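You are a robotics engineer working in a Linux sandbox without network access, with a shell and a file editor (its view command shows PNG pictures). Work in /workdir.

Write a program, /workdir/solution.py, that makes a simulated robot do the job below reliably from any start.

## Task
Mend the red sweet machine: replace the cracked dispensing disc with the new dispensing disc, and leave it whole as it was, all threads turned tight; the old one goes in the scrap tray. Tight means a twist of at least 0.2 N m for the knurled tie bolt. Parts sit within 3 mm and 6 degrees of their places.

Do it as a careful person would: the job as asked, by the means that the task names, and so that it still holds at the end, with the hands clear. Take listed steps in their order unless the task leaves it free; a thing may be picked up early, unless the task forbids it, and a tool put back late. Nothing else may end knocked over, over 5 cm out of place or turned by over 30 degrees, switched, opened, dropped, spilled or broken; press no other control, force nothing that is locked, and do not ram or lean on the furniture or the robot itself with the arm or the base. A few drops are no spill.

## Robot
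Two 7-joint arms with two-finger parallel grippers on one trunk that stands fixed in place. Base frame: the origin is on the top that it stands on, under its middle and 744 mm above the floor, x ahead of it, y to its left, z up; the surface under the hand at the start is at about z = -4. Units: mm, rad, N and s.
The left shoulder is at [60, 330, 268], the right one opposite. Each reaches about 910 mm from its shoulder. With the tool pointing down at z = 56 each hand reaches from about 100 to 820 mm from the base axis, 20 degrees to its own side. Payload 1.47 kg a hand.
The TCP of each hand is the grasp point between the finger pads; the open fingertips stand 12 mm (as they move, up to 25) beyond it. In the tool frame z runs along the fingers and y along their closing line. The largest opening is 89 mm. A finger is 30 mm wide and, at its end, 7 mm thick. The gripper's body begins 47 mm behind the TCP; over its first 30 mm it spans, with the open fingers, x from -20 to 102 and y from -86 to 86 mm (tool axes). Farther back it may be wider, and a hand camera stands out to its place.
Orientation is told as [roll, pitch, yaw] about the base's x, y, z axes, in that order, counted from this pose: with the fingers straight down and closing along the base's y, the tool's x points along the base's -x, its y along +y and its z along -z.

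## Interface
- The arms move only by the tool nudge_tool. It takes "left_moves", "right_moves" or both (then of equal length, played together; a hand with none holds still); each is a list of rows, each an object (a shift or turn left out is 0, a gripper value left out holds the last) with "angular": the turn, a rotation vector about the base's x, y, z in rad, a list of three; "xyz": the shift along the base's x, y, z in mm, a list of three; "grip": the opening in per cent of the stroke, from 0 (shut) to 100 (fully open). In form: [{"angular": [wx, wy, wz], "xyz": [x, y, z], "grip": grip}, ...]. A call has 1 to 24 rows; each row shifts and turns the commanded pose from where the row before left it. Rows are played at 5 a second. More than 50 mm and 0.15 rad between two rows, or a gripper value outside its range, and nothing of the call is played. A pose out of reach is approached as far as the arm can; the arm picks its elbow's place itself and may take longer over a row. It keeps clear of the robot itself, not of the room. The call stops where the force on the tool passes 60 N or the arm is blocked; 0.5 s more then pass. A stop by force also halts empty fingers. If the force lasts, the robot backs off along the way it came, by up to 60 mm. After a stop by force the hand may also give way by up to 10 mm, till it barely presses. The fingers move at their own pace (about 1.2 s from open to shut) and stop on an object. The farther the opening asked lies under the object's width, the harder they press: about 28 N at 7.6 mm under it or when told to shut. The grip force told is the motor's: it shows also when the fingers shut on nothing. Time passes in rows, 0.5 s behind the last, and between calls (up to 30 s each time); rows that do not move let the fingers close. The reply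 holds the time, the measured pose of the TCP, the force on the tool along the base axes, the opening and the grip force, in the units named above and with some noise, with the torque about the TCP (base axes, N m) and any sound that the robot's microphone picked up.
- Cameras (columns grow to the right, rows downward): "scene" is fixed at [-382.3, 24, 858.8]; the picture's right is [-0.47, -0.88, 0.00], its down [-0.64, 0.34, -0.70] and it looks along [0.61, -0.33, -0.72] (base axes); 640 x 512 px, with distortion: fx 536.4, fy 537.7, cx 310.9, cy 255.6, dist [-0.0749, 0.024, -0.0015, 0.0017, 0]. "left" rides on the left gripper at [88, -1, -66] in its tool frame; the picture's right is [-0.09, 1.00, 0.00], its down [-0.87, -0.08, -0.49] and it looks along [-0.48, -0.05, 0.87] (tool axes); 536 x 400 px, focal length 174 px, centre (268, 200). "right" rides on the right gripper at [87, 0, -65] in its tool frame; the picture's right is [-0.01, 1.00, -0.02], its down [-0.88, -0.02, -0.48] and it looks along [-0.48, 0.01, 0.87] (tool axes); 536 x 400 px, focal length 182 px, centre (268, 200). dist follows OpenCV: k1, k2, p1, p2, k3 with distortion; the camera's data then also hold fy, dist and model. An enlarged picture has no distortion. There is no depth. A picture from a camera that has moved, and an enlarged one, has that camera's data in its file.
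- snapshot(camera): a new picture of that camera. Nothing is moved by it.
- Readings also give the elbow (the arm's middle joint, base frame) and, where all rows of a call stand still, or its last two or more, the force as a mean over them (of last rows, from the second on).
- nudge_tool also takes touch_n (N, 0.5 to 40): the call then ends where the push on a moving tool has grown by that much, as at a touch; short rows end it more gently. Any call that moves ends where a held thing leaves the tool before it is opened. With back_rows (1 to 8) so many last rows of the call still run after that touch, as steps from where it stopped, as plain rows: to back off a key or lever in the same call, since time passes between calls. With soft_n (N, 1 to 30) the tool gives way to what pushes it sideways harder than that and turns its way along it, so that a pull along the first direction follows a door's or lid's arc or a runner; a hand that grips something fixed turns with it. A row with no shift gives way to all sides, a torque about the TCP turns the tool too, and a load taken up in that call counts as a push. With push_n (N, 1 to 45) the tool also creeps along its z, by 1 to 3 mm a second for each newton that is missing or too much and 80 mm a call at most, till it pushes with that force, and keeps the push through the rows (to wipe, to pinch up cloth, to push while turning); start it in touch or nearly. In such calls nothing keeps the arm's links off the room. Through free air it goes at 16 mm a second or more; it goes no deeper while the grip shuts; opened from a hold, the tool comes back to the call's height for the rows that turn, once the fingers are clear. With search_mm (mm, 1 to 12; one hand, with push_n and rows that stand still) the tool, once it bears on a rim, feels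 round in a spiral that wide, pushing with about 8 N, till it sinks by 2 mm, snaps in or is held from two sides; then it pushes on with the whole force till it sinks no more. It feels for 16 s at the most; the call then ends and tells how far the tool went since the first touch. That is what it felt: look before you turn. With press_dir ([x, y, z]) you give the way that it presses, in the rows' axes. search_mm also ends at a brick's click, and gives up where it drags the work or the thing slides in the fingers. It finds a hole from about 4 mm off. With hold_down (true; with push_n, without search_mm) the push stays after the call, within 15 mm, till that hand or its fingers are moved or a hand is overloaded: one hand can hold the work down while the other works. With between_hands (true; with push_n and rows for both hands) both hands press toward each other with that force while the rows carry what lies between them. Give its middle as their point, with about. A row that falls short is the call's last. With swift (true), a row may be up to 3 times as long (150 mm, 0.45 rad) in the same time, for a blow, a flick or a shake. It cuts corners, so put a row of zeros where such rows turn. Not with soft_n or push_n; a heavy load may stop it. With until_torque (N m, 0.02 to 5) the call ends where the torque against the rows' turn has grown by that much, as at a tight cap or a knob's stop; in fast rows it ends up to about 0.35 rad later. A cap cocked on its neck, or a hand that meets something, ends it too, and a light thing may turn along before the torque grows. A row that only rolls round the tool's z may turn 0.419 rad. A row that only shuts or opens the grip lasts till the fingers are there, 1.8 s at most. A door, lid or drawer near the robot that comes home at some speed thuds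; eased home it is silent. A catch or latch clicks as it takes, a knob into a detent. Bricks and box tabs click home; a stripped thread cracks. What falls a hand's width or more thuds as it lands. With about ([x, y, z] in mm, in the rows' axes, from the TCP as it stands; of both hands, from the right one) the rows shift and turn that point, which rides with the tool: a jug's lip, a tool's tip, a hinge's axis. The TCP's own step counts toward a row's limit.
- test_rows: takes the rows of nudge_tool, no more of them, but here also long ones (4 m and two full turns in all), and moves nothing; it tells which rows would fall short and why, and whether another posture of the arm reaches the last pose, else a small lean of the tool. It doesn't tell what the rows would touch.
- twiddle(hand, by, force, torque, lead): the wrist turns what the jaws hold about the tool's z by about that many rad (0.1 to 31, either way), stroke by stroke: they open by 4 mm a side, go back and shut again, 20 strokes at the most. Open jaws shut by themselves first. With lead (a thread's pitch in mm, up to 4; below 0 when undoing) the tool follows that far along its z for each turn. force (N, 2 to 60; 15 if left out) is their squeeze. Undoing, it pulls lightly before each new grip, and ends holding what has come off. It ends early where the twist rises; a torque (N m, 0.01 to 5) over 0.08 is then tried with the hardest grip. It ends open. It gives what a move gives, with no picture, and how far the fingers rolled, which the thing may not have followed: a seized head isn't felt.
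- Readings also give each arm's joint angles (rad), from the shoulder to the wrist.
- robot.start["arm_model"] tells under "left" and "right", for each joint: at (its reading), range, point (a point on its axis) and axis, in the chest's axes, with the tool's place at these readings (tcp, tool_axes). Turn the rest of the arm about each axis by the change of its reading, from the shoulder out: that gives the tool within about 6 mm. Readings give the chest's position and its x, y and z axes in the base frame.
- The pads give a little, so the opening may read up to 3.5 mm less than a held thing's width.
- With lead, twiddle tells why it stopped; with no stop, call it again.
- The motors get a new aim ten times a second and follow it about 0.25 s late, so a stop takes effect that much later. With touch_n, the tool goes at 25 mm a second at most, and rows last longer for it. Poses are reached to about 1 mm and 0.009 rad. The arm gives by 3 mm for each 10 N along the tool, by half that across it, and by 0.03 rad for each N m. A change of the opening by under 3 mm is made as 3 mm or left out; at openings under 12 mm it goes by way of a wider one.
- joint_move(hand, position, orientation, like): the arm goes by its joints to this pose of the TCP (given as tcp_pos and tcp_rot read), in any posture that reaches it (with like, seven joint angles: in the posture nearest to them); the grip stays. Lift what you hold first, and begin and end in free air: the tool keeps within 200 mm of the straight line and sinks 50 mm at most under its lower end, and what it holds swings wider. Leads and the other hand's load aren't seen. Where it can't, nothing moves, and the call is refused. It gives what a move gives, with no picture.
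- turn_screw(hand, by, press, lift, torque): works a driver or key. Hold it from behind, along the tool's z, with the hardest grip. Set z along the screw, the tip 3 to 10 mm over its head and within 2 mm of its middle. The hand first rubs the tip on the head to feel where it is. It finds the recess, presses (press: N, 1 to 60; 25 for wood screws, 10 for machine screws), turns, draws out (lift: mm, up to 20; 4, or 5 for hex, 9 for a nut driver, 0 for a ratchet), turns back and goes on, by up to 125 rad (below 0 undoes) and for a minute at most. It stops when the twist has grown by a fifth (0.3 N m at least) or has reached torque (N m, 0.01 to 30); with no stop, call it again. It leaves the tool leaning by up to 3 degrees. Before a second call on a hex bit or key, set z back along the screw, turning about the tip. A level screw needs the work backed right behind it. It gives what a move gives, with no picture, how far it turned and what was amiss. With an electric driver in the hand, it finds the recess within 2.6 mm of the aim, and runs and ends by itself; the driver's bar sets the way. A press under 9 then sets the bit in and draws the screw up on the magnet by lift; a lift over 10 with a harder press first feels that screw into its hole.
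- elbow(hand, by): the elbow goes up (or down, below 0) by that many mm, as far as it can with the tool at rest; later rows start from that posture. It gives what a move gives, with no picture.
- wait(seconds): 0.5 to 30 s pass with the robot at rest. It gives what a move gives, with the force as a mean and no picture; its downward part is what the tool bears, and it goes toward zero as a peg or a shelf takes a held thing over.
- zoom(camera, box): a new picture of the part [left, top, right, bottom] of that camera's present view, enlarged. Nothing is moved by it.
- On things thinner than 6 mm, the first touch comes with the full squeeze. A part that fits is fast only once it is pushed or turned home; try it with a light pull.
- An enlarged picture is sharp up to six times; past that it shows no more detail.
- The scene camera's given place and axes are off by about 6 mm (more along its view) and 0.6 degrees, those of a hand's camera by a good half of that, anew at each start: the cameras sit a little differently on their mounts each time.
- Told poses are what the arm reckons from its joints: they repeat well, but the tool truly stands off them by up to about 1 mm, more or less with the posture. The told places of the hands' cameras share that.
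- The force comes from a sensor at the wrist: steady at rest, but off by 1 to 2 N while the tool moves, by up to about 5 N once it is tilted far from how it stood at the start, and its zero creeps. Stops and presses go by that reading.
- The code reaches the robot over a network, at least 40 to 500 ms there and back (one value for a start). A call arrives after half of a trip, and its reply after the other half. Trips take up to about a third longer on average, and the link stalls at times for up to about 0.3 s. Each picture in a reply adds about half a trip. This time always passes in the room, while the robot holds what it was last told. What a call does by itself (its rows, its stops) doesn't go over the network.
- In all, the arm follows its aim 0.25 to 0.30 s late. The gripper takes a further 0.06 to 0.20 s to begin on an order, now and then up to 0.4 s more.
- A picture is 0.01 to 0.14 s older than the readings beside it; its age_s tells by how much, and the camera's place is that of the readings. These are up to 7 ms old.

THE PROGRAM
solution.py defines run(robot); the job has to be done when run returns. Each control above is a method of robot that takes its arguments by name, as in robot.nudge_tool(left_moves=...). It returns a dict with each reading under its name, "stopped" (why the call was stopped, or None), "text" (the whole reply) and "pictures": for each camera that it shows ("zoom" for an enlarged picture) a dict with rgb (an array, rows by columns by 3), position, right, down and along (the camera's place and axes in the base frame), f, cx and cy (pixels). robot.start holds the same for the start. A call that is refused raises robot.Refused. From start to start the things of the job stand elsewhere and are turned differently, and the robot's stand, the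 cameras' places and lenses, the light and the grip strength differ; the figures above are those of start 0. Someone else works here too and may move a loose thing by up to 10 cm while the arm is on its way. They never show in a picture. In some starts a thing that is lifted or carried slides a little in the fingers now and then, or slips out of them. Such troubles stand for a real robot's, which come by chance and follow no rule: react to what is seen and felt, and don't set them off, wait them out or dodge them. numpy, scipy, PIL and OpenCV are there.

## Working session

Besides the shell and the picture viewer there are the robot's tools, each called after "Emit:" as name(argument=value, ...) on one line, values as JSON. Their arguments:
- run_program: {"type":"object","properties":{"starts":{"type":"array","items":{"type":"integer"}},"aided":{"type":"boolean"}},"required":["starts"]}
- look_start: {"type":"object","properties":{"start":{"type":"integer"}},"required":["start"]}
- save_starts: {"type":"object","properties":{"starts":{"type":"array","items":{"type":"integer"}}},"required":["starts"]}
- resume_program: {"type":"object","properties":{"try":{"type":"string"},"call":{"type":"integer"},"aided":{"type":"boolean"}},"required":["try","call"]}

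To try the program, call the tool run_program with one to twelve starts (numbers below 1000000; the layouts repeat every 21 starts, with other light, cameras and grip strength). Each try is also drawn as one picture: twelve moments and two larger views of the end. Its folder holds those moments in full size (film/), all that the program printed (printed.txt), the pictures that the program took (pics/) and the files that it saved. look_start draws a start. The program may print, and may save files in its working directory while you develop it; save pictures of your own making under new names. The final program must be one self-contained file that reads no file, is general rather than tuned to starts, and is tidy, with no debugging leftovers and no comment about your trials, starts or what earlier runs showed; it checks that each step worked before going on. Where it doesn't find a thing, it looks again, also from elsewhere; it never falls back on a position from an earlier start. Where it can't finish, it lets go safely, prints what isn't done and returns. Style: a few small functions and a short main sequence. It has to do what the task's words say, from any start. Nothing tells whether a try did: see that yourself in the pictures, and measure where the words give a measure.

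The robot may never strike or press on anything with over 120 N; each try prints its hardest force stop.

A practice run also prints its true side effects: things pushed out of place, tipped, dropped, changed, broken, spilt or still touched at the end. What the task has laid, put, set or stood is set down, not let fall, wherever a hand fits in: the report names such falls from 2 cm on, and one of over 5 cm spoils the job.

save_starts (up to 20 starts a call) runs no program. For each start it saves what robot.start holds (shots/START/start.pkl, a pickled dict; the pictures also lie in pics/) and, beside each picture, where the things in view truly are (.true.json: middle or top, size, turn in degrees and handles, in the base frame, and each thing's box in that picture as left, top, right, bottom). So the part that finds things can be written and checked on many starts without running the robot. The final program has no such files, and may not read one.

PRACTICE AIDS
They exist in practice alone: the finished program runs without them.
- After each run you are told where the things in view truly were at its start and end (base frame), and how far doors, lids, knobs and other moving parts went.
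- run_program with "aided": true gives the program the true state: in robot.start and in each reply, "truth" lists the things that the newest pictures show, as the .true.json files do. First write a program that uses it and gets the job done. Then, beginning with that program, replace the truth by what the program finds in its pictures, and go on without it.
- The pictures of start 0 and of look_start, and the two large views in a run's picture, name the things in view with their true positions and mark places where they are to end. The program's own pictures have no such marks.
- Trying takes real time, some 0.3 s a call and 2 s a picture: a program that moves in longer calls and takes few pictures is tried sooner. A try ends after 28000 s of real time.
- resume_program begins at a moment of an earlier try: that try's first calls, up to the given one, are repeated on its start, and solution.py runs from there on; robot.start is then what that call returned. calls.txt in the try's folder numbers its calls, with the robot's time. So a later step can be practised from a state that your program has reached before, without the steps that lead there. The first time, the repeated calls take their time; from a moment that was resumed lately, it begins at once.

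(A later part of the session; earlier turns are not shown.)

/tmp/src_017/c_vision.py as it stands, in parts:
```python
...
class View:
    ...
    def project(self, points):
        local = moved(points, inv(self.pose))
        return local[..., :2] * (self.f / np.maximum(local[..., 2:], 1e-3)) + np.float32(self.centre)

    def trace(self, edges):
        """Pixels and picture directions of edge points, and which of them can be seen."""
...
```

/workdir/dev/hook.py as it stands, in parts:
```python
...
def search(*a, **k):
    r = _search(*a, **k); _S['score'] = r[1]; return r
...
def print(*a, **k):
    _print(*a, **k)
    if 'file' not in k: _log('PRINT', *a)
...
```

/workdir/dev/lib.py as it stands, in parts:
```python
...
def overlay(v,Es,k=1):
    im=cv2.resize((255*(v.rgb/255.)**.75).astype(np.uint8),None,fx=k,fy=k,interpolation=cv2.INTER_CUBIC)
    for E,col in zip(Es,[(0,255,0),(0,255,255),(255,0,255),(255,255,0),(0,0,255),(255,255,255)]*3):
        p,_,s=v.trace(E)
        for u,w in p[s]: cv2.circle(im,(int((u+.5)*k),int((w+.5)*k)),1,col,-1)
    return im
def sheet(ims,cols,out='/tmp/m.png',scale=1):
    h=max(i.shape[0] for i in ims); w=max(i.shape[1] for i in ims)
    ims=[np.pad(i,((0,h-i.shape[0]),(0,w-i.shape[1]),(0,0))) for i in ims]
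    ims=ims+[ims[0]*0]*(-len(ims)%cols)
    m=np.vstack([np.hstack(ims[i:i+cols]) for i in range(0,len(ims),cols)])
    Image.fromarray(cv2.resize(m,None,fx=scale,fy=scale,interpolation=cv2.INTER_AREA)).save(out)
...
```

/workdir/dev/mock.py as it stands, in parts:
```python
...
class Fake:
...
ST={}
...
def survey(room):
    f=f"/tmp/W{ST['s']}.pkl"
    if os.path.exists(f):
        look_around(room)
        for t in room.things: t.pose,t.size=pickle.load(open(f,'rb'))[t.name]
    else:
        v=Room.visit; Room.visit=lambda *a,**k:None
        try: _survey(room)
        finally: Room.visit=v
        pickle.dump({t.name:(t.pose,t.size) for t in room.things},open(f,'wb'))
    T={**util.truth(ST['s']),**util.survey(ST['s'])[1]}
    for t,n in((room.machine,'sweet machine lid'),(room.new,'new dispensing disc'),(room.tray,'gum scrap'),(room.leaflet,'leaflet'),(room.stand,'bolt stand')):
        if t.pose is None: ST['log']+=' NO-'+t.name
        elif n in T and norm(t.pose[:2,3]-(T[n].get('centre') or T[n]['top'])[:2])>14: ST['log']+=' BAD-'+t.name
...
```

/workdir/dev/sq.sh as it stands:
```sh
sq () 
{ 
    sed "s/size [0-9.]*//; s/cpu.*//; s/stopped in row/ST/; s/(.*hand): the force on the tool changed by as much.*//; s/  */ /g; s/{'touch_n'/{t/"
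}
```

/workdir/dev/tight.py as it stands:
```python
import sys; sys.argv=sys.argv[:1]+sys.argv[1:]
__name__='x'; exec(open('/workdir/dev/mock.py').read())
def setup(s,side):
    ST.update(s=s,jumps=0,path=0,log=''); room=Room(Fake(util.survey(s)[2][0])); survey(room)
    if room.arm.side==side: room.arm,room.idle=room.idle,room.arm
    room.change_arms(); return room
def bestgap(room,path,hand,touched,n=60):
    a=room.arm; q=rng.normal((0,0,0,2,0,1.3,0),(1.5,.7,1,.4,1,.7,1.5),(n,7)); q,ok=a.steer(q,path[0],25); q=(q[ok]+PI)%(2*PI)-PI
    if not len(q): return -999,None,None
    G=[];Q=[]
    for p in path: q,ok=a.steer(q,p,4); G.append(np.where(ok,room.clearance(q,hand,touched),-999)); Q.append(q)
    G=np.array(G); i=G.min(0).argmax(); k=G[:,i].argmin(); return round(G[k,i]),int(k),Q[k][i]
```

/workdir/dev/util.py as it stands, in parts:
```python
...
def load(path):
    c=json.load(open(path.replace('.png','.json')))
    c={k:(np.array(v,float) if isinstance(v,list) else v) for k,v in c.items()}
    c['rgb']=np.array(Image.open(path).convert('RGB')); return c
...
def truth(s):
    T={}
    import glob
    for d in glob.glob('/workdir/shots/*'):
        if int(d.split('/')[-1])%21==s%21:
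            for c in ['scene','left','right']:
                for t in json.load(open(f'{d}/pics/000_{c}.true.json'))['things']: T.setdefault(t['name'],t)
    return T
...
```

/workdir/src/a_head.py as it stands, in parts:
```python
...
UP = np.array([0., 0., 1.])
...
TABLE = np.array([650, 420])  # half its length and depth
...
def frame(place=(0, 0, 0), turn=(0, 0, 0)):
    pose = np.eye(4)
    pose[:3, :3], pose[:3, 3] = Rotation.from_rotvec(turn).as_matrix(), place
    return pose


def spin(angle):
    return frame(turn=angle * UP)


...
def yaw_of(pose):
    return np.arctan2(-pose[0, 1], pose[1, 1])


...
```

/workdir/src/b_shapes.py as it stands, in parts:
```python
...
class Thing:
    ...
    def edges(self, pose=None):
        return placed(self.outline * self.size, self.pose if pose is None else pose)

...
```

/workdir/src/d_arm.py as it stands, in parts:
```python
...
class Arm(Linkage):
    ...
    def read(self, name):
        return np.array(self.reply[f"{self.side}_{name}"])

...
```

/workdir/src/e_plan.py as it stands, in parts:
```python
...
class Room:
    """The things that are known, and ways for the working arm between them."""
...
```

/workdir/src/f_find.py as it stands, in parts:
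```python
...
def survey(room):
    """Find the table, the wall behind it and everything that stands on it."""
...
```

```bash
cd /workdir; for d in runs/022_*; do echo $d; grep -E "PROBE|TEXT|DRIFT|REFUS|PRINT|CRASH" $d/log.txt | sed 's/  */ /g' | cut -c1-330; done
```

```text
runs/022_start0
 36 87.9 DRIFT 175 gap 29 [ 0.19 -1.17 0.52 2.72 0.47 1.53 2.23] [ 1.03 -1. -0.07 2.76 -0.05 1.37 -0.07]
 54 105.6 DRIFT 79 gap 29 [ 1.36 -1.04 -0.3 2.75 -0.26 1.42 -0.94] [ 1.03 -0.99 -0.07 2.76 -0.06 1.38 -0.05]
 55 105.6 PROBE orig [-0.06 -0.03 -0.02 -0.03 0. -0.01 -0.01 -0.02 -0.01 -0.01 -0.01 -0.02 -0.03 -0.02] 11.0 -53.0
 56 132.1 . TEXT ['fingers rolled: -6.999', 'strokes: 3']
 56 132.1 PROBE tw {'by': -7, 'force': 25, 'lead': -1} None 41.2 -3.056 [ 0.1 -0.7 1.4]
 57 132.1 PROBE yaw 52.0 [91.0, 223.0] -53.0
 58 171.2 . TEXT ['fingers rolled: 8.604', 'strokes: 5', 'stopped: the twist at the wrist rose to the torque asked for']
 58 171.2 PROBE tw {'by': 15, 'force': 20, 'torque': 0.3, 'lead': 1} the twist at the wrist rose to the torque asked for 41.2 -1.031 [-0.5 0.1 -0.1]
 59 171.2 PROBE yaw -84.0 [90.0, 221.0] -54.0
 73 184.5 PROBE tighter [0.28 0.36 0.38 0.29 0.23 0.15 0.21 0.26 0.29] -92.0 -54.0
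 91 202.8 DRIFT 80 gap 29 [ 1.45 -1.07 -0.36 2.75 -0.33 1.44 -1.91] [ 1.13 -1. -0.13 2.76 -0.12 1.38 -1.02]
 92 202.8 PROBE loosen [-0.25 -0.17 -0.24 -0.33 -0.25 -0.22 -0.21 -0.26 -0.26 -0.28 -0.25 -0.17 -0.2 -0.17] -64.0 -49.0
 93 216.1 . TEXT ['fingers rolled: 0.297', 'strokes: 2', 'stopped: the twist at the wrist rose to the torque asked for']
 93 216.1 PROBE tw {'by': 15, 'force': 20, 'torque': 0.3, 'lead': 1} the twist at the wrist rose to the torque asked for 41.2 -0.761 [0.9 1.8 0. ]
 94 216.1 PROBE yaw -85.0 [90.0, 221.0] -50.0
112 234.4 DRIFT 81 gap 29 [ 1.34 -1.04 -0.29 2.75 -0.26 1.41 -1.65] [ 1.01 -0.98 -0.04 2.76 -0.04 1.37 -0.77]
113 234.4 PROBE loosen [-0.3 -0.28 -0.23 -0.16 -0.14 -0.16 -0.11 -0.08 -0.06 -0.08 -0.06 -0.05 -0.04 -0.04] -27.0 -48.0
139 259.8 DRIFT 110 gap 28 [ 0.51 -1.03 0.32 2.74 0.28 1.42 0.63] [ 1.02 -0.99 -0.05 2.76 -0.05 1.37 -0.77]
140 259.8 PROBE tighten [0.04 0.04 0.06 0.08 0.09 0.11 0.14 0.18 0.17 0.19 0.21 0.18 0.21 0.24 0.25 0.3 0.29 0.2 0.14 0.2 0.16 0.27] -91.0 -53.0
runs/022_start1
 34 88.7 DRIFT 55 gap 27 [-0.67 -0.41 0.95 2.19 0.35 1.23 2.73] [-0.2 -0.27 0.55 2.2 0.15 1.17 0. ]
 53 107.5 PROBE orig [-0.05 -0.05 -0.01 -0.02 -0.02 -0.01 -0.03 -0.01 -0.01 -0.02 -0.03 -0.01 -0.02 0. ] -165.0 131.0
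 54 146.6 . TEXT ['fingers rolled: -6.999', 'strokes: 4']
 54 146.6 PROBE tw {'by': -7, 'force': 25, 'lead': -1} None 45.2 -0.656 [0.1 0.7 0.7]
 55 146.6 PROBE yaw -123.0 [99.0, 244.0] 131.0
 56 186.5 . TEXT ['fingers rolled: 8.43', 'strokes: 5', 'stopped: the twist at the wrist rose to the torque asked for']
 56 186.5 PROBE tw {'by': 15, 'force': 20, 'torque': 0.3, 'lead': 1} the twist at the wrist rose to the torque asked for 45.2 0.712 [ 0.3 0.6 -0.9]
 57 186.5 PROBE yaw 105.0 [97.0, 242.0] 131.0
 71 200.5 PROBE tighter [0.37 0.31 0.41 0.43 0.48 0.52 0.42 0.35 0.37] 96.0 131.0
 90 219.6 PROBE loosen [-0.45 -0.43 -0.26 -0.17 -0.24 -0.13 -0.1 -0.08 -0.06 -0.05 -0.02 -0.02 -0.02 -0.01] 157.0 131.0
 91 235.4 . TEXT ['fingers rolled: 0.803', 'strokes: 2', 'stopped: the twist at the wrist rose to the torque asked for']
 91 235.4 PROBE tw {'by': 15, 'force': 20, 'torque': 0.3, 'lead': 1} the twist at the wrist rose to the torque asked for 45.2 0.574 [-0.1 0.5 -1.2]
 92 235.4 PROBE yaw 104.0 [97.0, 242.0] 131.0
111 254.4 PROBE loosen [-0.14 -0.26 -0.21 -0.07 -0.13 -0.1 -0.06 -0.03 -0.02 -0.02 -0.01 0. -0.02 -0.01] 168.0 131.0
138 283.0 PROBE tighten [0. 0. 0. 0. 0.02 0.03 0.08 0.08 0.14 0.19 0.18 0.18 0.28 0.28 0.33 0.41 0.46 0.44 0.43 0.36 0.35 0.46] 95.0 131.0
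runs/022_start3
 35 81.5 DRIFT 217 gap 28 [ 1.69 -1.17 -0.5 2.7 -0.45 1.57 -2.71] [ 0.81 -1. 0.09 2.72 0.07 1.42 -0.44]
 53 98.3 DRIFT 71 gap 28 [ 0.49 -1.05 0.3 2.72 0.26 1.46 0.45] [ 0.82 -1. 0.07 2.73 0.06 1.41 -0.44]
 54 98.3 PROBE orig [-0.05 0.03 -0.01 -0.02 0.01 -0.02 -0.02 0. 0.02 0.02 -0.02 -0.01 -0.02 0. ] -73.0 -137.0
 55 124.2 . TEXT ['fingers rolled: -6.999', 'strokes: 3']
 55 124.2 PROBE tw {'by': -7, 'force': 25, 'lead': -1} None 43.9 2.588 [-0.8 0.3 1. ]
 56 124.2 PROBE yaw -32.0 [96.0, 236.0] -137.0
 57 162.0 . TEXT ['fingers rolled: 8.604', 'strokes: 5', 'stopped: the twist at the wrist rose to the torque asked for']
 57 162.0 PROBE tw {'by': 15, 'force': 20, 'torque': 0.3, 'lead': 1} the twist at the wrist rose to the torque asked for 43.9 0.621 [-0.2 0.1 -0.4]
 58 162.0 PROBE yaw -166.0 [95.0, 235.0] -137.0
 72 175.1 PROBE tighter [0.36 0.36 0.41 0.44 0.31 0.32 0.29 0.32 0.37] -176.0 -137.0
 90 192.2 DRIFT 86 gap 27 [ 0.06 -1.26 0.54 2.7 0.53 1.61 1.49] [ 0.39 -1.09 0.35 2.72 0.34 1.49 0.63]
 91 192.2 PROBE loosen [-0.32 -0.36 -0.4 -0.35 -0.22 -0.22 -0.21 -0.18 -0.12 -0.1 -0.03 -0.05 -0.03 0.01] -123.0 -137.0
 92 206.9 . TEXT ['fingers rolled: 0.646', 'strokes: 2', 'stopped: the twist at the wrist rose to the torque asked for']
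 92 206.9 PROBE tw {'by': 15, 'force': 20, 'torque': 0.3, 'lead': 1} the twist at the wrist rose to the torque asked for 43.9 0.869 [-0.1 0.3 -0.6]
 93 206.9 PROBE yaw -166.0 [95.0, 235.0] -137.0
111 223.8 DRIFT 87 gap 27 [-0.02 -1.31 0.57 2.7 0.57 1.66 1.75] [ 0.31 -1.11 0.39 2.71 0.38 1.51 0.87]
112 223.8 PROBE loosen [-0.24 -0.22 -0.13 -0.07 -0.08 -0.09 0.04 -0.05 -0.03 -0.02 0. 0.01 -0.02 -0.01] -102.0 -137.0
138 247.7 DRIFT 111 gap 27 [ 0.82 -0.98 0.07 2.71 0.06 1.43 -0.5 ] [ 0.3 -1.11 0.41 2.71 0.39 1.51 0.88]
139 247.7 PROBE tighten [ 0.01 0.01 0. -0.01 -0.02 0.02 0.04 0. 0.11 0.15 0.2 0.2 0.28 0.32 0.26 0.35 0.24 0.42 0.41 0.29 0.24 0.36] -175.0 -137.0
```

```bash
cd /workdir; cat runs/017_*/log.txt | grep " measure " | python3 -c "
import sys,re,collections,numpy as np
D=collections.defaultdict(list)
for l in sys.stdin:
    m=re.search(r'measure (.*?) (True|False) score (\S+) \[([^\]]*)',l); z=float(m.group(4).split()[2]); D[m.group(1),z>50].append(float(m.group(3)))
for k,v in sorted(D.items()): print(k,len(v),np.sort(v)[:5],np.median(v))
"; source dev/sq.sh; grep -B22 -A3 "does not go into" runs/017_start6/log.txt | sq | cut -c1-150 | tail -12;  grep -A12 "===== fit lid" runs/017_start6/log.txt | sq | cut -c1-170; grep -B3 -A6 "lid is not where" runs/017_start0/log.txt | sq | cut -c1-170
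```

```text
('brush plate', False) 18 [0.05 0.07 0.58 0.58 0.59] 0.6
('brush plate', True) 18 [0.37 0.37 0.39 0.41 0.41] 0.46499999999999997
('collar', False) 14 [0.35 0.37 0.37 0.38 0.4 ] 0.42
('collar', True) 12 [0.37 0.38 0.4  0.4  0.43] 0.44
('cracked disc', False) 6 [0.62 0.66 0.67 0.68 0.69] 0.675
('cracked disc', True) 12 [0.59 0.59 0.6  0.61 0.61] 0.615
('globe', False) 12 [0.27 0.3  0.31 0.31 0.34] 0.36
('globe', True) 12 [0.25 0.3  0.32 0.32 0.32] 0.32
('lid', False) 15 [0.07 0.53 0.54 0.54 0.56] 0.57
('lid', True) 24 [0.43 0.43 0.44 0.46 0.46] 0.5349999999999999
('new disc', False) 8 [0.57 0.64 0.64 0.65 0.65] 0.65
('new disc', True) 6 [0.55 0.61 0.62 0.62 0.63] 0.62
('tie bolt', False) 13 [0.36 0.36 0.36 0.36 0.37] 0.37
('tie bolt', True) 12 [0.43 0.44 0.45 0.47 0.48] 0.485
287 520.2 . nudge l 7r [ 0. 0. -13.6] 0.00 {t: 3} > [586.1 262.7 224.9] F [-0.4 0. 0. ] T [ 0.03 0. -0.02] w 24.3 ST 4 
288 521.2 . nudge l 1r [0. 0. 3.] 0.00 > [586. 262.7 227.4] F [ 0.1 -0.3 -1.5] T [ 0.05 0. -0.01] w 24.3 
289 522.2 . nudge l 1r [-3.4 2.7 0. ] 0.00 > [583.5 264.9 227.6] F [ 0.7 -0.4 -1.3] T [ 0.03 0.04 -0.01] w 24.3 
290 523.9 . nudge l 7r [ 0. 0. -13.7] 0.00 {t: 3} > [583.3 265.4 225. ] F [0.2 0. 0.1] T [-0.01 -0.03 -0.01] w 24.3 ST 4 
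291 524.9 . nudge l 1r [0. 0. 3.] 0.00 > [583.3 265.4 227.4] F [ 0.1 0. -1.6] T [ 0. 0. -0.01] w 24.3 
292 526.0 . nudge l 1r [ 0.4 -4.9 0. ] 0.00 > [583.7 260.7 228.3] F [-0.4 0. -1.5] T [ 0.06 -0.02 -0.01] w 24.3 
293 527.6 . nudge l 8r [ 0. 0. -14.4] 0.00 {t: 3} > [583.8 261. 224.7] F [-0.5 -0.1 0.1] T [ 0.07 -0.05 -0.01] w 24.3 ST 4 
294 528.6 . nudge l 1r [0. 0. 3.] 0.00 > [583.6 260.7 227.3] F [ 0. -0.2 -1.2] T [0.04 0. 0. ] w 24.3 
294 528.6 PRINT Trying again: the lid does not go into its seat.
295 530.2 . nudge l 4r [ 0. 0. 45.] 0.00 > [582.9 260.6 273.1] F [ 0. 0. -1.7] T [ 0. -0.01 -0.01] w 24.3 
296 532.8 . joint l [ 0.39 -0.14 0.18 2.08 0.04 1.2 1.19] > [421.1 87.4 263.8] F [ 0.2 -0.1 -1.5] T [ 0.03 0.03 -0.01] w 24.3 
297 535.0 . joint l [ 0.3 -0.18 0.14 2.45 0.05 0.87 1.45] > [406.9 162.3 156.9] F [ 0.1 -0.3 -1.6] T [0.05 0.01 0. ] w 24.3 
236 450.2 ===== fit lid
237 454.6 . joint l [ 0.46 -0.18 0.17 2.45 0.04 0.86 0.86] > [373. 100.4 155.9] F [0.1 0.1 0.2] T [ 0. 0.02 -0.01] w 23.9 
238 454.6 measure lid True score 0.53 [373.63 99.82 -10.67] yaw -45.0 moved [ 0.16 -0.03 -0.03] err [ 0.63 -0.18 -0.84] true yaw 121.0 tilt 0 z [-10.0, 27.0] 
239 456.7 . nudge l 3r [ 0.6 -0.6 -93. ] 0.01 > [374.5 99. 63.7] F [ 0.2 -0.1 0.2] T [0.02 0.02 0. ] w 38.0 
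240 458.7 . nudge l 6r [ -0.9 0.8 -22.8] -0.01 {t: 4} > [373.4 99.9 40.2] F [-0.1 0. 0.2] T [ 0. -0.03 -0.01] w 38.0 
241 460.3 . nudge l 1r [0. 0. 0.] 0.00 > [373.5 99.6 40.4] F [ 0. -0.4 0.6] T [-0.02 0.01 -0.01] w 26.4 
242 460.3 held lid None [-0.35 -0.46 -0.09] [-0.09] err [ 0.68 0.65 -0.84] true yaw 121.0 tilt 0 z [-10.0, 27.0]
243 463.4 . nudge l 9r [ 0. 0. 115.5] 0.00 > [373.1 99.9 155.8] F [ 0. -0.1 -1.4] T [ 0.02 -0.01 -0.01] w 26.4 
244 466.3 . joint l [ 0.17 0.18 -0.05 1.52 0. 1.45 1.17] > [584.4 262.5 333.7] F [ 0.1 -0.4 -1.6] T [ 0.06 0.01 -0.01] w 24.3 
245 466.3 held lid None [ 0.54 0.05 -0.68] [0.6] err [-0.54 0.86 0.47] true yaw 149.0 tilt 1 z [282.0, 321.0]
246 469.1 . nudge l 4r [ -0.3 0.7 -101.1] -0.01 > [584.1 264.5 232.4] F [ 0.2 -0.2 -1.5] T [ 0.04 0.03 -0.01] w 24.3 
247 470.1 . nudge l 1r [-0. -1.3 0. ] 0.00 > [583.9 262.7 232.8] F [ 0.2 -0.3 -1.3] T [ 0.05 0.02 -0.01] w 24.3 
248 472.2 . nudge l 10r [ 0. 0. -18.9] 0.00 {t: 3} > [584.1 262.9 225.3] F [-0.1 0. 0.3] T [ 0.02 -0.03 0. ] w 24.3 ST 7 
254 432.8 ===== fit lid
255 437.4 . joint r [-0.15 -0.3 -0.08 2.54 -0.02 0.9 -1.16] > [ 405.7 -410.1 162.6] F [-0.2 0.2 0.3] T [-0.03 -0.05 0. ] w 24.0 
256 437.4 measure lid False score 0.07 [ 405.72 -410.02 -3.9 ] yaw -65.4 moved [0. 0. 0.] err [ 18.72 -18.02 0.55] true yaw -110.0 tilt 0 z [-4.0, 32.0] 
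256 437.4 PRINT Trying again: the lid is not where it should be.
257 439.2 . nudge r 1r [0. 0. 0.] 0.00 > [ 405.5 -410. 162.4] F [-0.2 0.3 0. ] T [-0.05 -0.04 -0.01] w 37.9 
258 441.5 . joint r [-0.21 -0.41 -0.01 2.31 -0.01 1.25 -2.36] > [ 405.5 -410.1 276.5] F [-0.2 0.1 -0.5] T [-0.02 -0.04 0. ] w 37.9 
260 443.2 . joint r [-0.2 -0.33 -0.06 2.48 0.06 1.07 -2.38] > [ 394.3 -406.4 191.4] F [-0.2 0.4 -0.4] T [-0.05 -0.03 0. ] w 37.9 
261 443.2 measure lid True score 0.56 [ 387.09 -392.33 -3.56] yaw -65.4 moved [0.56 0.14 0.39] err [ 0.09 -0.33 0.9 ] true yaw -110.0 tilt 0 z [-4.0, 32.0] 
261 443.2 find_again lid None score 0.56 [ 387.09 -392.33 -3.56] yaw -65.4 moved [-18.63 17.69 0.34] err [ 0.09 -0.33 0.9 ] true yaw -110.0 tilt 0 z [-4.0, 32.0] 
262 446.4 . joint r [-0.21 -0.39 0.02 2.62 0.01 0.9 -2.19] > [ 386.7 -392.5 163.1] F [-0.5 0.2 -0.2] T [-0.02 -0.07 0. ] w 37.9 
```

```bash
cd /workdir; source dev/sq.sh; grep -B5 "===== fit lid" runs/017_start6/log.txt | sq | cut -c1-170; awk '$1>=249 && $1<=293 && /touch_n/' runs/017_start6/log.txt | sed 's/.*> \[//; s/\].*//' | tr '\n' '|' | sed 's/  */ /g'; echo; awk '$1>=297 && $1<=322' runs/017_start6/log.txt | grep -v joint | sq | cut -c1-150; grep " end " runs/017_start6/log.txt | sq
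```

```text
232 443.9 . nudge l 1r [-0.7 0.2 0. ] 0.00 > [541.8 288.7 211.2] F [ 0.2 0. -0.9] T [0.04 0.06 0. ] w 4.8 
233 447.2 . nudge l 13r [ 0. 0. -25.9] 0.00 {t: 3} > [541.7 288.7 190.2] F [ 0.6 -0.4 0.3] T [ 0.11 -0.01 -0.01] w 4.8 ST 13 
234 448.6 . nudge l 1r [0. 0. 0.] 0.00 > [541.7 288.7 190.1] F [ 0.3 -0.3 0.2] T [ 0.05 0.04 -0.01] w 23.9 
235 450.2 . nudge l 4r [ 0. 0. 115.] 0.00 > [540.4 288.8 305.3] F [-0.1 -0.3 -0.4] T [ 0.06 -0.01 -0.01] w 23.9 
236 450.2 measure globe True score 0.32 [584.17 262.72 93.41] yaw -0.0 moved [-0.13 -0.74 -0.44] err [-0.83 -0.28 -1.51] true yaw 152.0 tilt 0 z [94.0, 175.0] 
236 450.2 ===== fit lid
583.5 263.8 225.3|584.6 262.2 225.3|584.9 263.7 225.4|583.4 262.7 225.1|585.6 262.1 225.1|583.7 264.9 225.2|583.2 262.1 225.2|586. 263.6 225.1|582.1 263.5 225.2|584.9 261.8 225.1|585.7 265.8 225.1|582.2 261.8 224.9|586.1 262.7 224.9|583.3 265.4 225. |583.8 261. 224.7|
298 536.6 . nudge l 4r [ -0.3 1. -101.5] 0.00 > [405.6 163.8 54.4] F [ 0. -0.3 -1.9] T [0.05 0.01 0. ] w 24.3 
299 538.4 . nudge l 9r [ 0. 0. -26.] 0.00 {t: 3} > [406.1 163.6 46.3] F [-0.1 0.3 0.2] T [-0.01 -0.04 0.01] w 24.3 ST 5 
300 539.9 . nudge l 1r [0. 0. 0.] 0.00 > [406.1 163.5 46.3] F [ 0.1 -0.1 0. ] T [0.02 0.01 0. ] w 38.0 
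301 541.5 . nudge l 4r [ 0. 0. 115.] 0.00 > [406.3 163.6 162. ] F [-0.1 -0.1 -0.2] T [ 0.03 -0.01 0. ] w 38.0 
303 544.2 measure lid True score 0.54 [406.43 163.44 -10.61] yaw -0.0 moved [-0.42 -0.06 -0.36] err [ 0.43 0.44 -0.78] true yaw 150.0 tilt 0 z [-10.0,
304 546.4 . nudge l 3r [ -0.2 0. -93.4] -0.01 > [406.1 162.9 63.2] F [ 0.2 -0.1 0.3] T [0.03 0.03 0. ] w 38.0 
305 548.4 . nudge l 6r [ 0.3 0.5 -22.2] 0.01 {t: 4} > [406.8 163.8 41.2] F [-0.3 -0.1 0.2] T [ 0.02 -0.05 0. ] w 38.0 
306 550.0 . nudge l 1r [0. 0. 0.] 0.00 > [406.6 163.6 41.3] F [-0.3 -0.1 0.4] T [ 0.03 -0.08 0. ] w 24.3 
307 550.0 held lid None [ 0.13 -0.13 0.07] [-0.05] err [-0.51 0.41 -0.78] true yaw 150.0 tilt 0 z [-10.0, 27.0]
308 553.1 . nudge l 9r [ 0. 0. 115.1] 0.00 > [407. 163.8 156.1] F [ 0. -0.1 -1.6] T [ 0.02 -0.01 0. ] w 24.3 
311 556.3 held lid None [-0.19 -0.05 0.6 ] [0.15] err [ 0.52 0.42 -1.08] true yaw 150.0 tilt 0 z [283.0, 321.0]
312 558.4 . nudge l 4r [ 0. 0. -101.6] 0.00 > [584.3 262.9 232.6] F [-0.4 0.4 -1.2] T [-0.06 -0.06 0.01] w 24.3 
313 559.4 . nudge l 1r [0.5 0.8 0. ] 0.00 > [584.8 263.5 231.8] F [ 0.1 -0.1 -1.5] T [0.01 0.01 0. ] w 24.3 
314 562.1 . nudge l 10r [ 0. 0. -18.2] 0.00 {t: 3} > [585.1 263.5 219. ] F [ 0. -0.2 0.3] T [0.01 0. 0. ] w 24.3 ST 10 
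315 563.5 . nudge l 1r [0. 0. 0.] 0.00 > [585.1 263.5 219. ] F [ 0. -0.3 0.1] T [0.05 0. 0. ] w 38.0 
316 565.1 . nudge l 4r [ 0. 0. 115.] 0.00 > [584.8 264. 333.7] F [ 0.1 -0.2 -0.3] T [0.04 0.01 0. ] w 38.0 
317 565.1 measure lid True score 0.62 [584.99 263.23 167.38] yaw -0.0 moved [ 0.69 -0.23 0.13] err [-0.01 0.23 -0.79] true yaw 150.0 tilt 0 z [168.0, 
317 565.1 ===== fit tie bolt
319 568.4 measure tie bolt True score 0.38 [313.94 -41.86 3.75] yaw -158.0 moved [-0.39 0. 0. ] err [ 0.63 -0.58 -0.14] true yaw 120.0 tilt 84 z [-27.
320 570.7 . nudge l 3r [ -0.6 0.8 -114.1] -0.01 > [297.1 -48.3 41.6] F [ 0.1 -0.6 -0.3] T [ 0.08 -0.02 0.04] w 41.2 
321 572.7 . nudge l 6r [ -0.1 -0.4 -21.8] -0.01 {t: 4} > [297.3 -49.1 20.1] F [-0.1 -0.5 -0.2] T [ 0.06 -0.04 0.02] w 41.2 
322 574.3 . nudge l 1r [0. 0. 0.] 0.00 > [297.3 -49.2 20.1] F [-0.1 -0.6 -0.1] T [ 0.06 -0.03 0.02] w 28.3 
386 738.7 end sweet machine body [589.0, 271.0, 45.0] 151.0 0 [-10.0, 100.0]
386 738.7 end new dispensing disc [586.0, 263.0, 84.0] -88.0 0 [71.0, 98.0]
386 738.7 end brush plate [586.0, 263.0, 96.0] 151.0 1 [82.0, 109.0]
386 738.7 end globe collar [585.0, 263.0, 87.0] 153.0 0 [71.0, 103.0]
386 738.7 end sweet machine globe [586.0, 263.0, 135.0] 152.0 0 [94.0, 175.0]
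386 738.7 end sweet machine lid [586.0, 263.0, 187.0] 149.0 0 [168.0, 205.0]
386 738.7 end knurled tie bolt [586.0, 263.0, 153.0] -173.0 0 [86.0, 220.0]
386 738.7 end cracked dispensing disc [189.0, 90.0, 8.0] 68.0 0 [-6.0, 21.0]
386 738.7 end scrap tray [186.0, 91.0, 4.0] -167.0 0 [-10.0, 18.0]
```

```bash
cd /workdir; source dev/sq.sh; for s in 0 1 3; do grep -A3 "PROBE yaw" runs/022_start$s/log.txt | grep -E "wait|nudge" | sed 's/.* T \[/[/' | tr '\n' ' ' | sed 's/  */ /g'; echo; done; cat > /tmp/a.py <<'E'
exec(open('/workdir/dev/tight.py').read())
s=53; ST.update(s=s,jumps=0,path=0,log=''); room=Room(Fake(util.survey(s)[2][0])); survey(room)
T={**util.truth(s),**util.survey(s)[1]}; t=T['gum scrap']; true=frame(t['top'])@spin(np.radians(t['yaw']))@frame(-4*UP)
print(room.tray.pose[:3,3],room.tray.size,t)
g=np.array([[*room.tray.pose[:3,3],yaw_of(room.tray.pose),room.tray.size],[*true[:3,3],yaw_of(true),1]])
for x in g: print(search(room.views,room.tray.outline,x-(10,10,6,.1,.05),x+(10,10,6,.1,.05),5,3))
sheet([overlay(v,[room.tray.edges(),room.tray.edges(true)]) for v in room.views],3)
E
python3 /tmp/a.py
```

```text
[ 0. -0.04 -0.01] w 41.2 [ 0. -0.02 -0.02] w 27.1 [-0.01 -0.04 0.27] w 27.1 [ 0. -0.06 0. ] w 41.2 [ 0. -0.06 -0.04] w 27.1 [ 0. -0.01 -0.3 ] w 27.1 
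[ 0.03 0.06 -0.01] w 45.2 [ 0.09 0.07 -0.02] w 30.4 [0.09 0.03 0.36] w 30.4 [ 0.01 0.11 -0.01] w 45.2 [ 0.08 0.09 -0.04] w 29.9 [ 0.19 0.12 -0.15] w 29.9 
[-0.07 -0.03 0. ] w 43.9 [-0.08 -0.01 -0.01] w 28.8 [-0.01 -0.05 0.36] w 28.8 [-0.07 -0.06 0. ] w 43.9 [-0.07 -0.03 0. ] w 28.8 [ 0.19 0.07 -0.24] w 28.8 
[-34.23 707.09 -10.53] 0.9679377016288359 {'name': 'gum scrap', 'top': [224.0, -208.0, 1.0], 'size': [149.0, 117.0], 'yaw': -103.0}
(array([-30.04, 705.14, -12.14,   1.6 ,   1.  ]), np.float64(0.3267333110173543))
(array([ 226.6 , -208.18,   -3.37,   -1.8 ,    0.95]), np.float64(0.3481825419834682))
```

View /tmp/m.png

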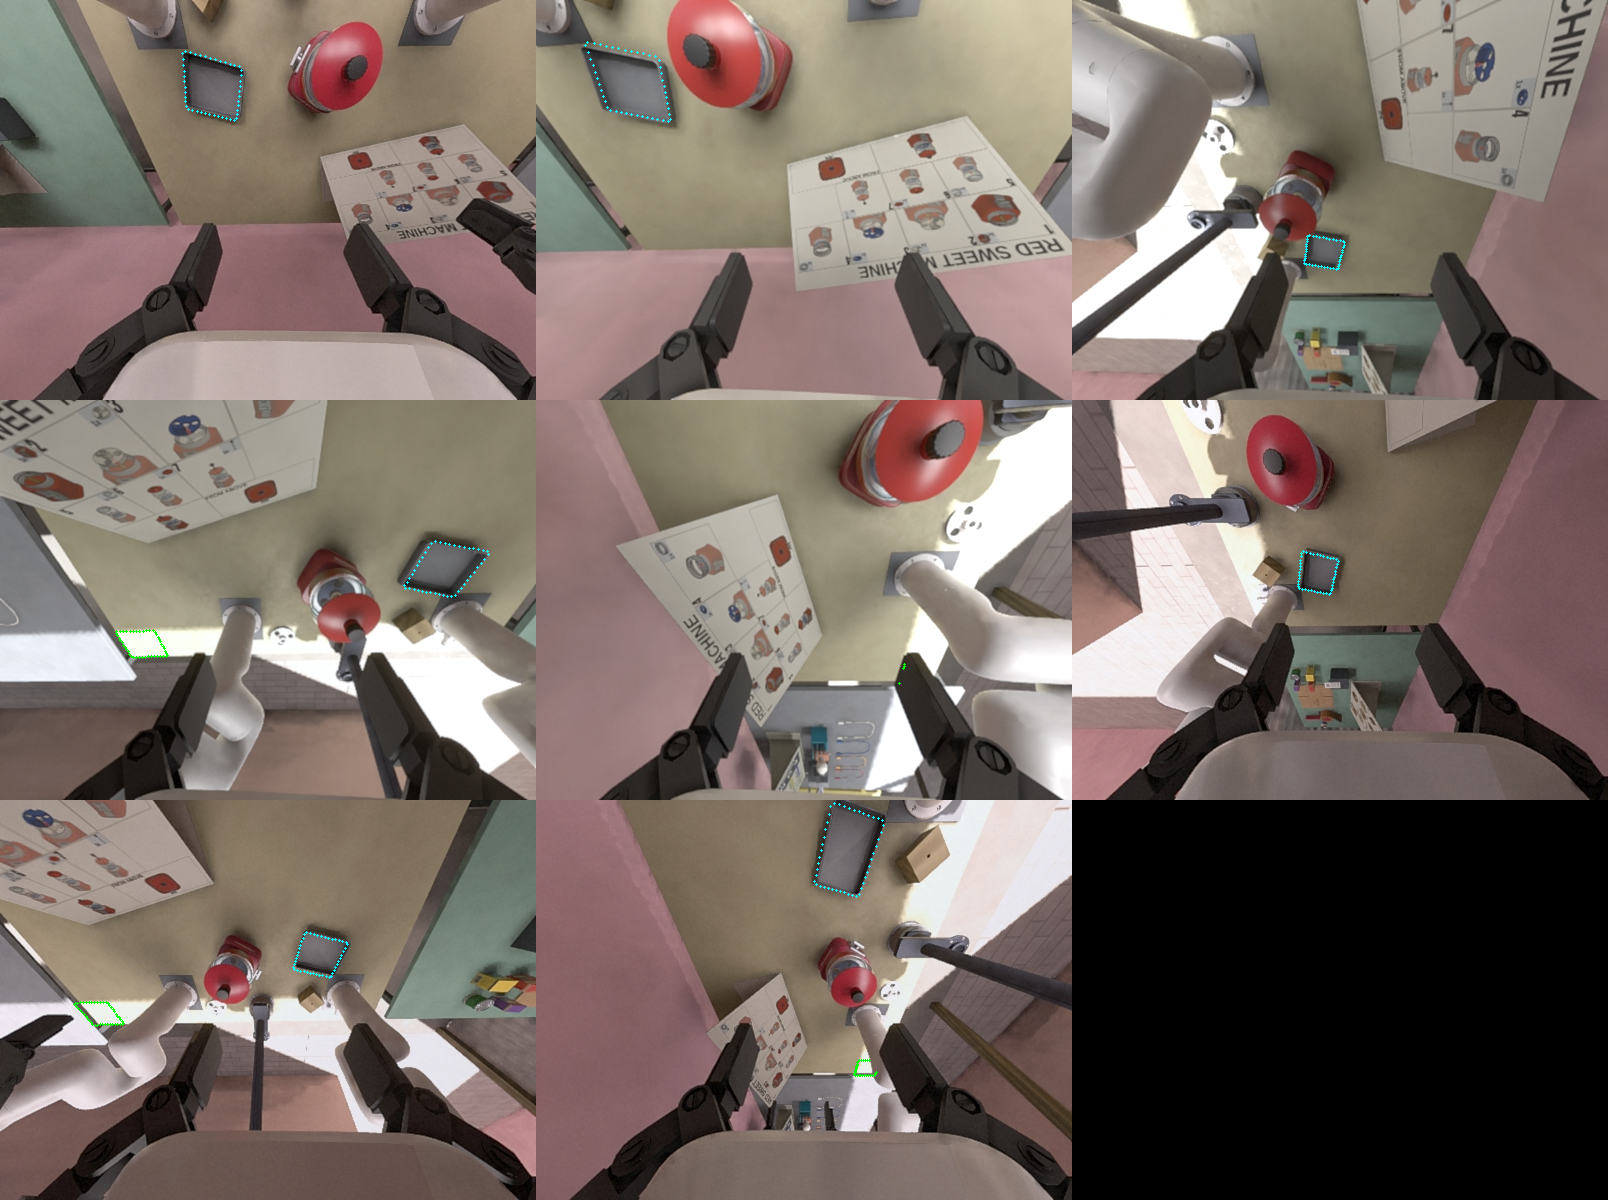

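```bash
cd /workdir; cat > /tmp/a.py <<'E'
exec(open('/workdir/dev/tight.py').read())
ims=[]
for s in 53,43,45,48,50,62:
    ST.update(s=s,jumps=0,path=0,log=''); room=Room(Fake(util.survey(s)[2][0])); survey(room)
    T={**util.truth(s),**util.survey(s)[1]}; t=T['gum scrap']; true=frame(t['top'])@spin(np.radians(t['yaw']))@frame(-4*UP); print(t['size'],T.get('scrap tray',{}).get('size'),T['knurled tie bolt']['size'][2]/139.2)
    room.tray.size=1; E=room.tray.edges(true)
    v=max(room.views,key=lambda v:v.trace(E)[2].all()*np.ptp(v.trace(E)[0],axis=0).min()); c=v.project(true[:3,3]).astype(int)
    im=np.pad(overlay(v,[E],3),((240,240),(240,240),(0,0))); ims.append(im[c[1]*3+40:c[1]*3+440,c[0]*3+40:c[0]*3+440])
sheet(ims,3)
E
python3 /tmp/a.py
```

```text
[149.0, 117.0] None 1.0201149425287357
[140.0, 128.0] [146.0, 135.0, 28.0] 1.0416666666666667
[140.0, 119.0] [145.0, 124.0, 32.0] 1.0057471264367817
[146.0, 124.0] [152.0, 130.0, 28.0] 0.9698275862068967
[146.0, 133.0] None 1.0272988505747127
[144.0, 122.0] [150.0, 127.0, 29.0] 0.9698275862068967
```

View /tmp/m.png

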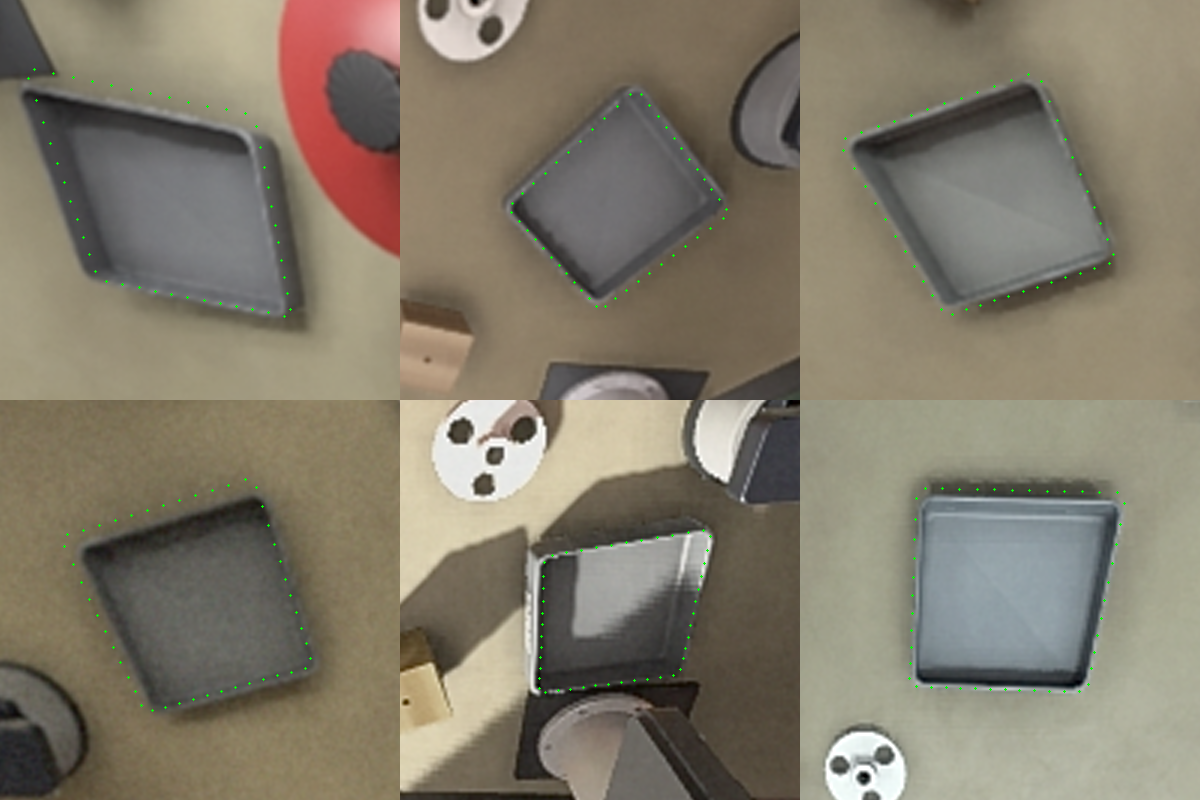

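```bash
cd /workdir; cat > /tmp/a.py <<'E'
exec(open('/workdir/dev/lib.py').read())
G={}
for s in range(42,63):
    if not os.path.exists(f'/tmp/W{s}.pkl'): continue
    W=pickle.load(open(f'/tmp/W{s}.pkl','rb'))
    for n in 'scrap tray','leaflet','machine','new disc','bolt stand':
        if W[n][0] is not None: G.setdefault(n,[]).append(round((TABLE-abs((inv(W['table'][0])@W[n][0])[:2,3])).min()))
for n in G: print(n,sorted(G[n])[:8])
E
python3 /tmp/a.py
```

```text
scrap tray [76, 263, 265, 265, 266, 267, 272, 277]
leaflet [233, 234, 240, 244, 264, 264, 269, 275]
machine [147, 153, 175, 193, 217, 243, 243, 249]
new disc [74, 86, 88, 93, 117, 120, 128, 135]
bolt stand [66, 66, 74, 80, 82, 84, 84, 89]
```

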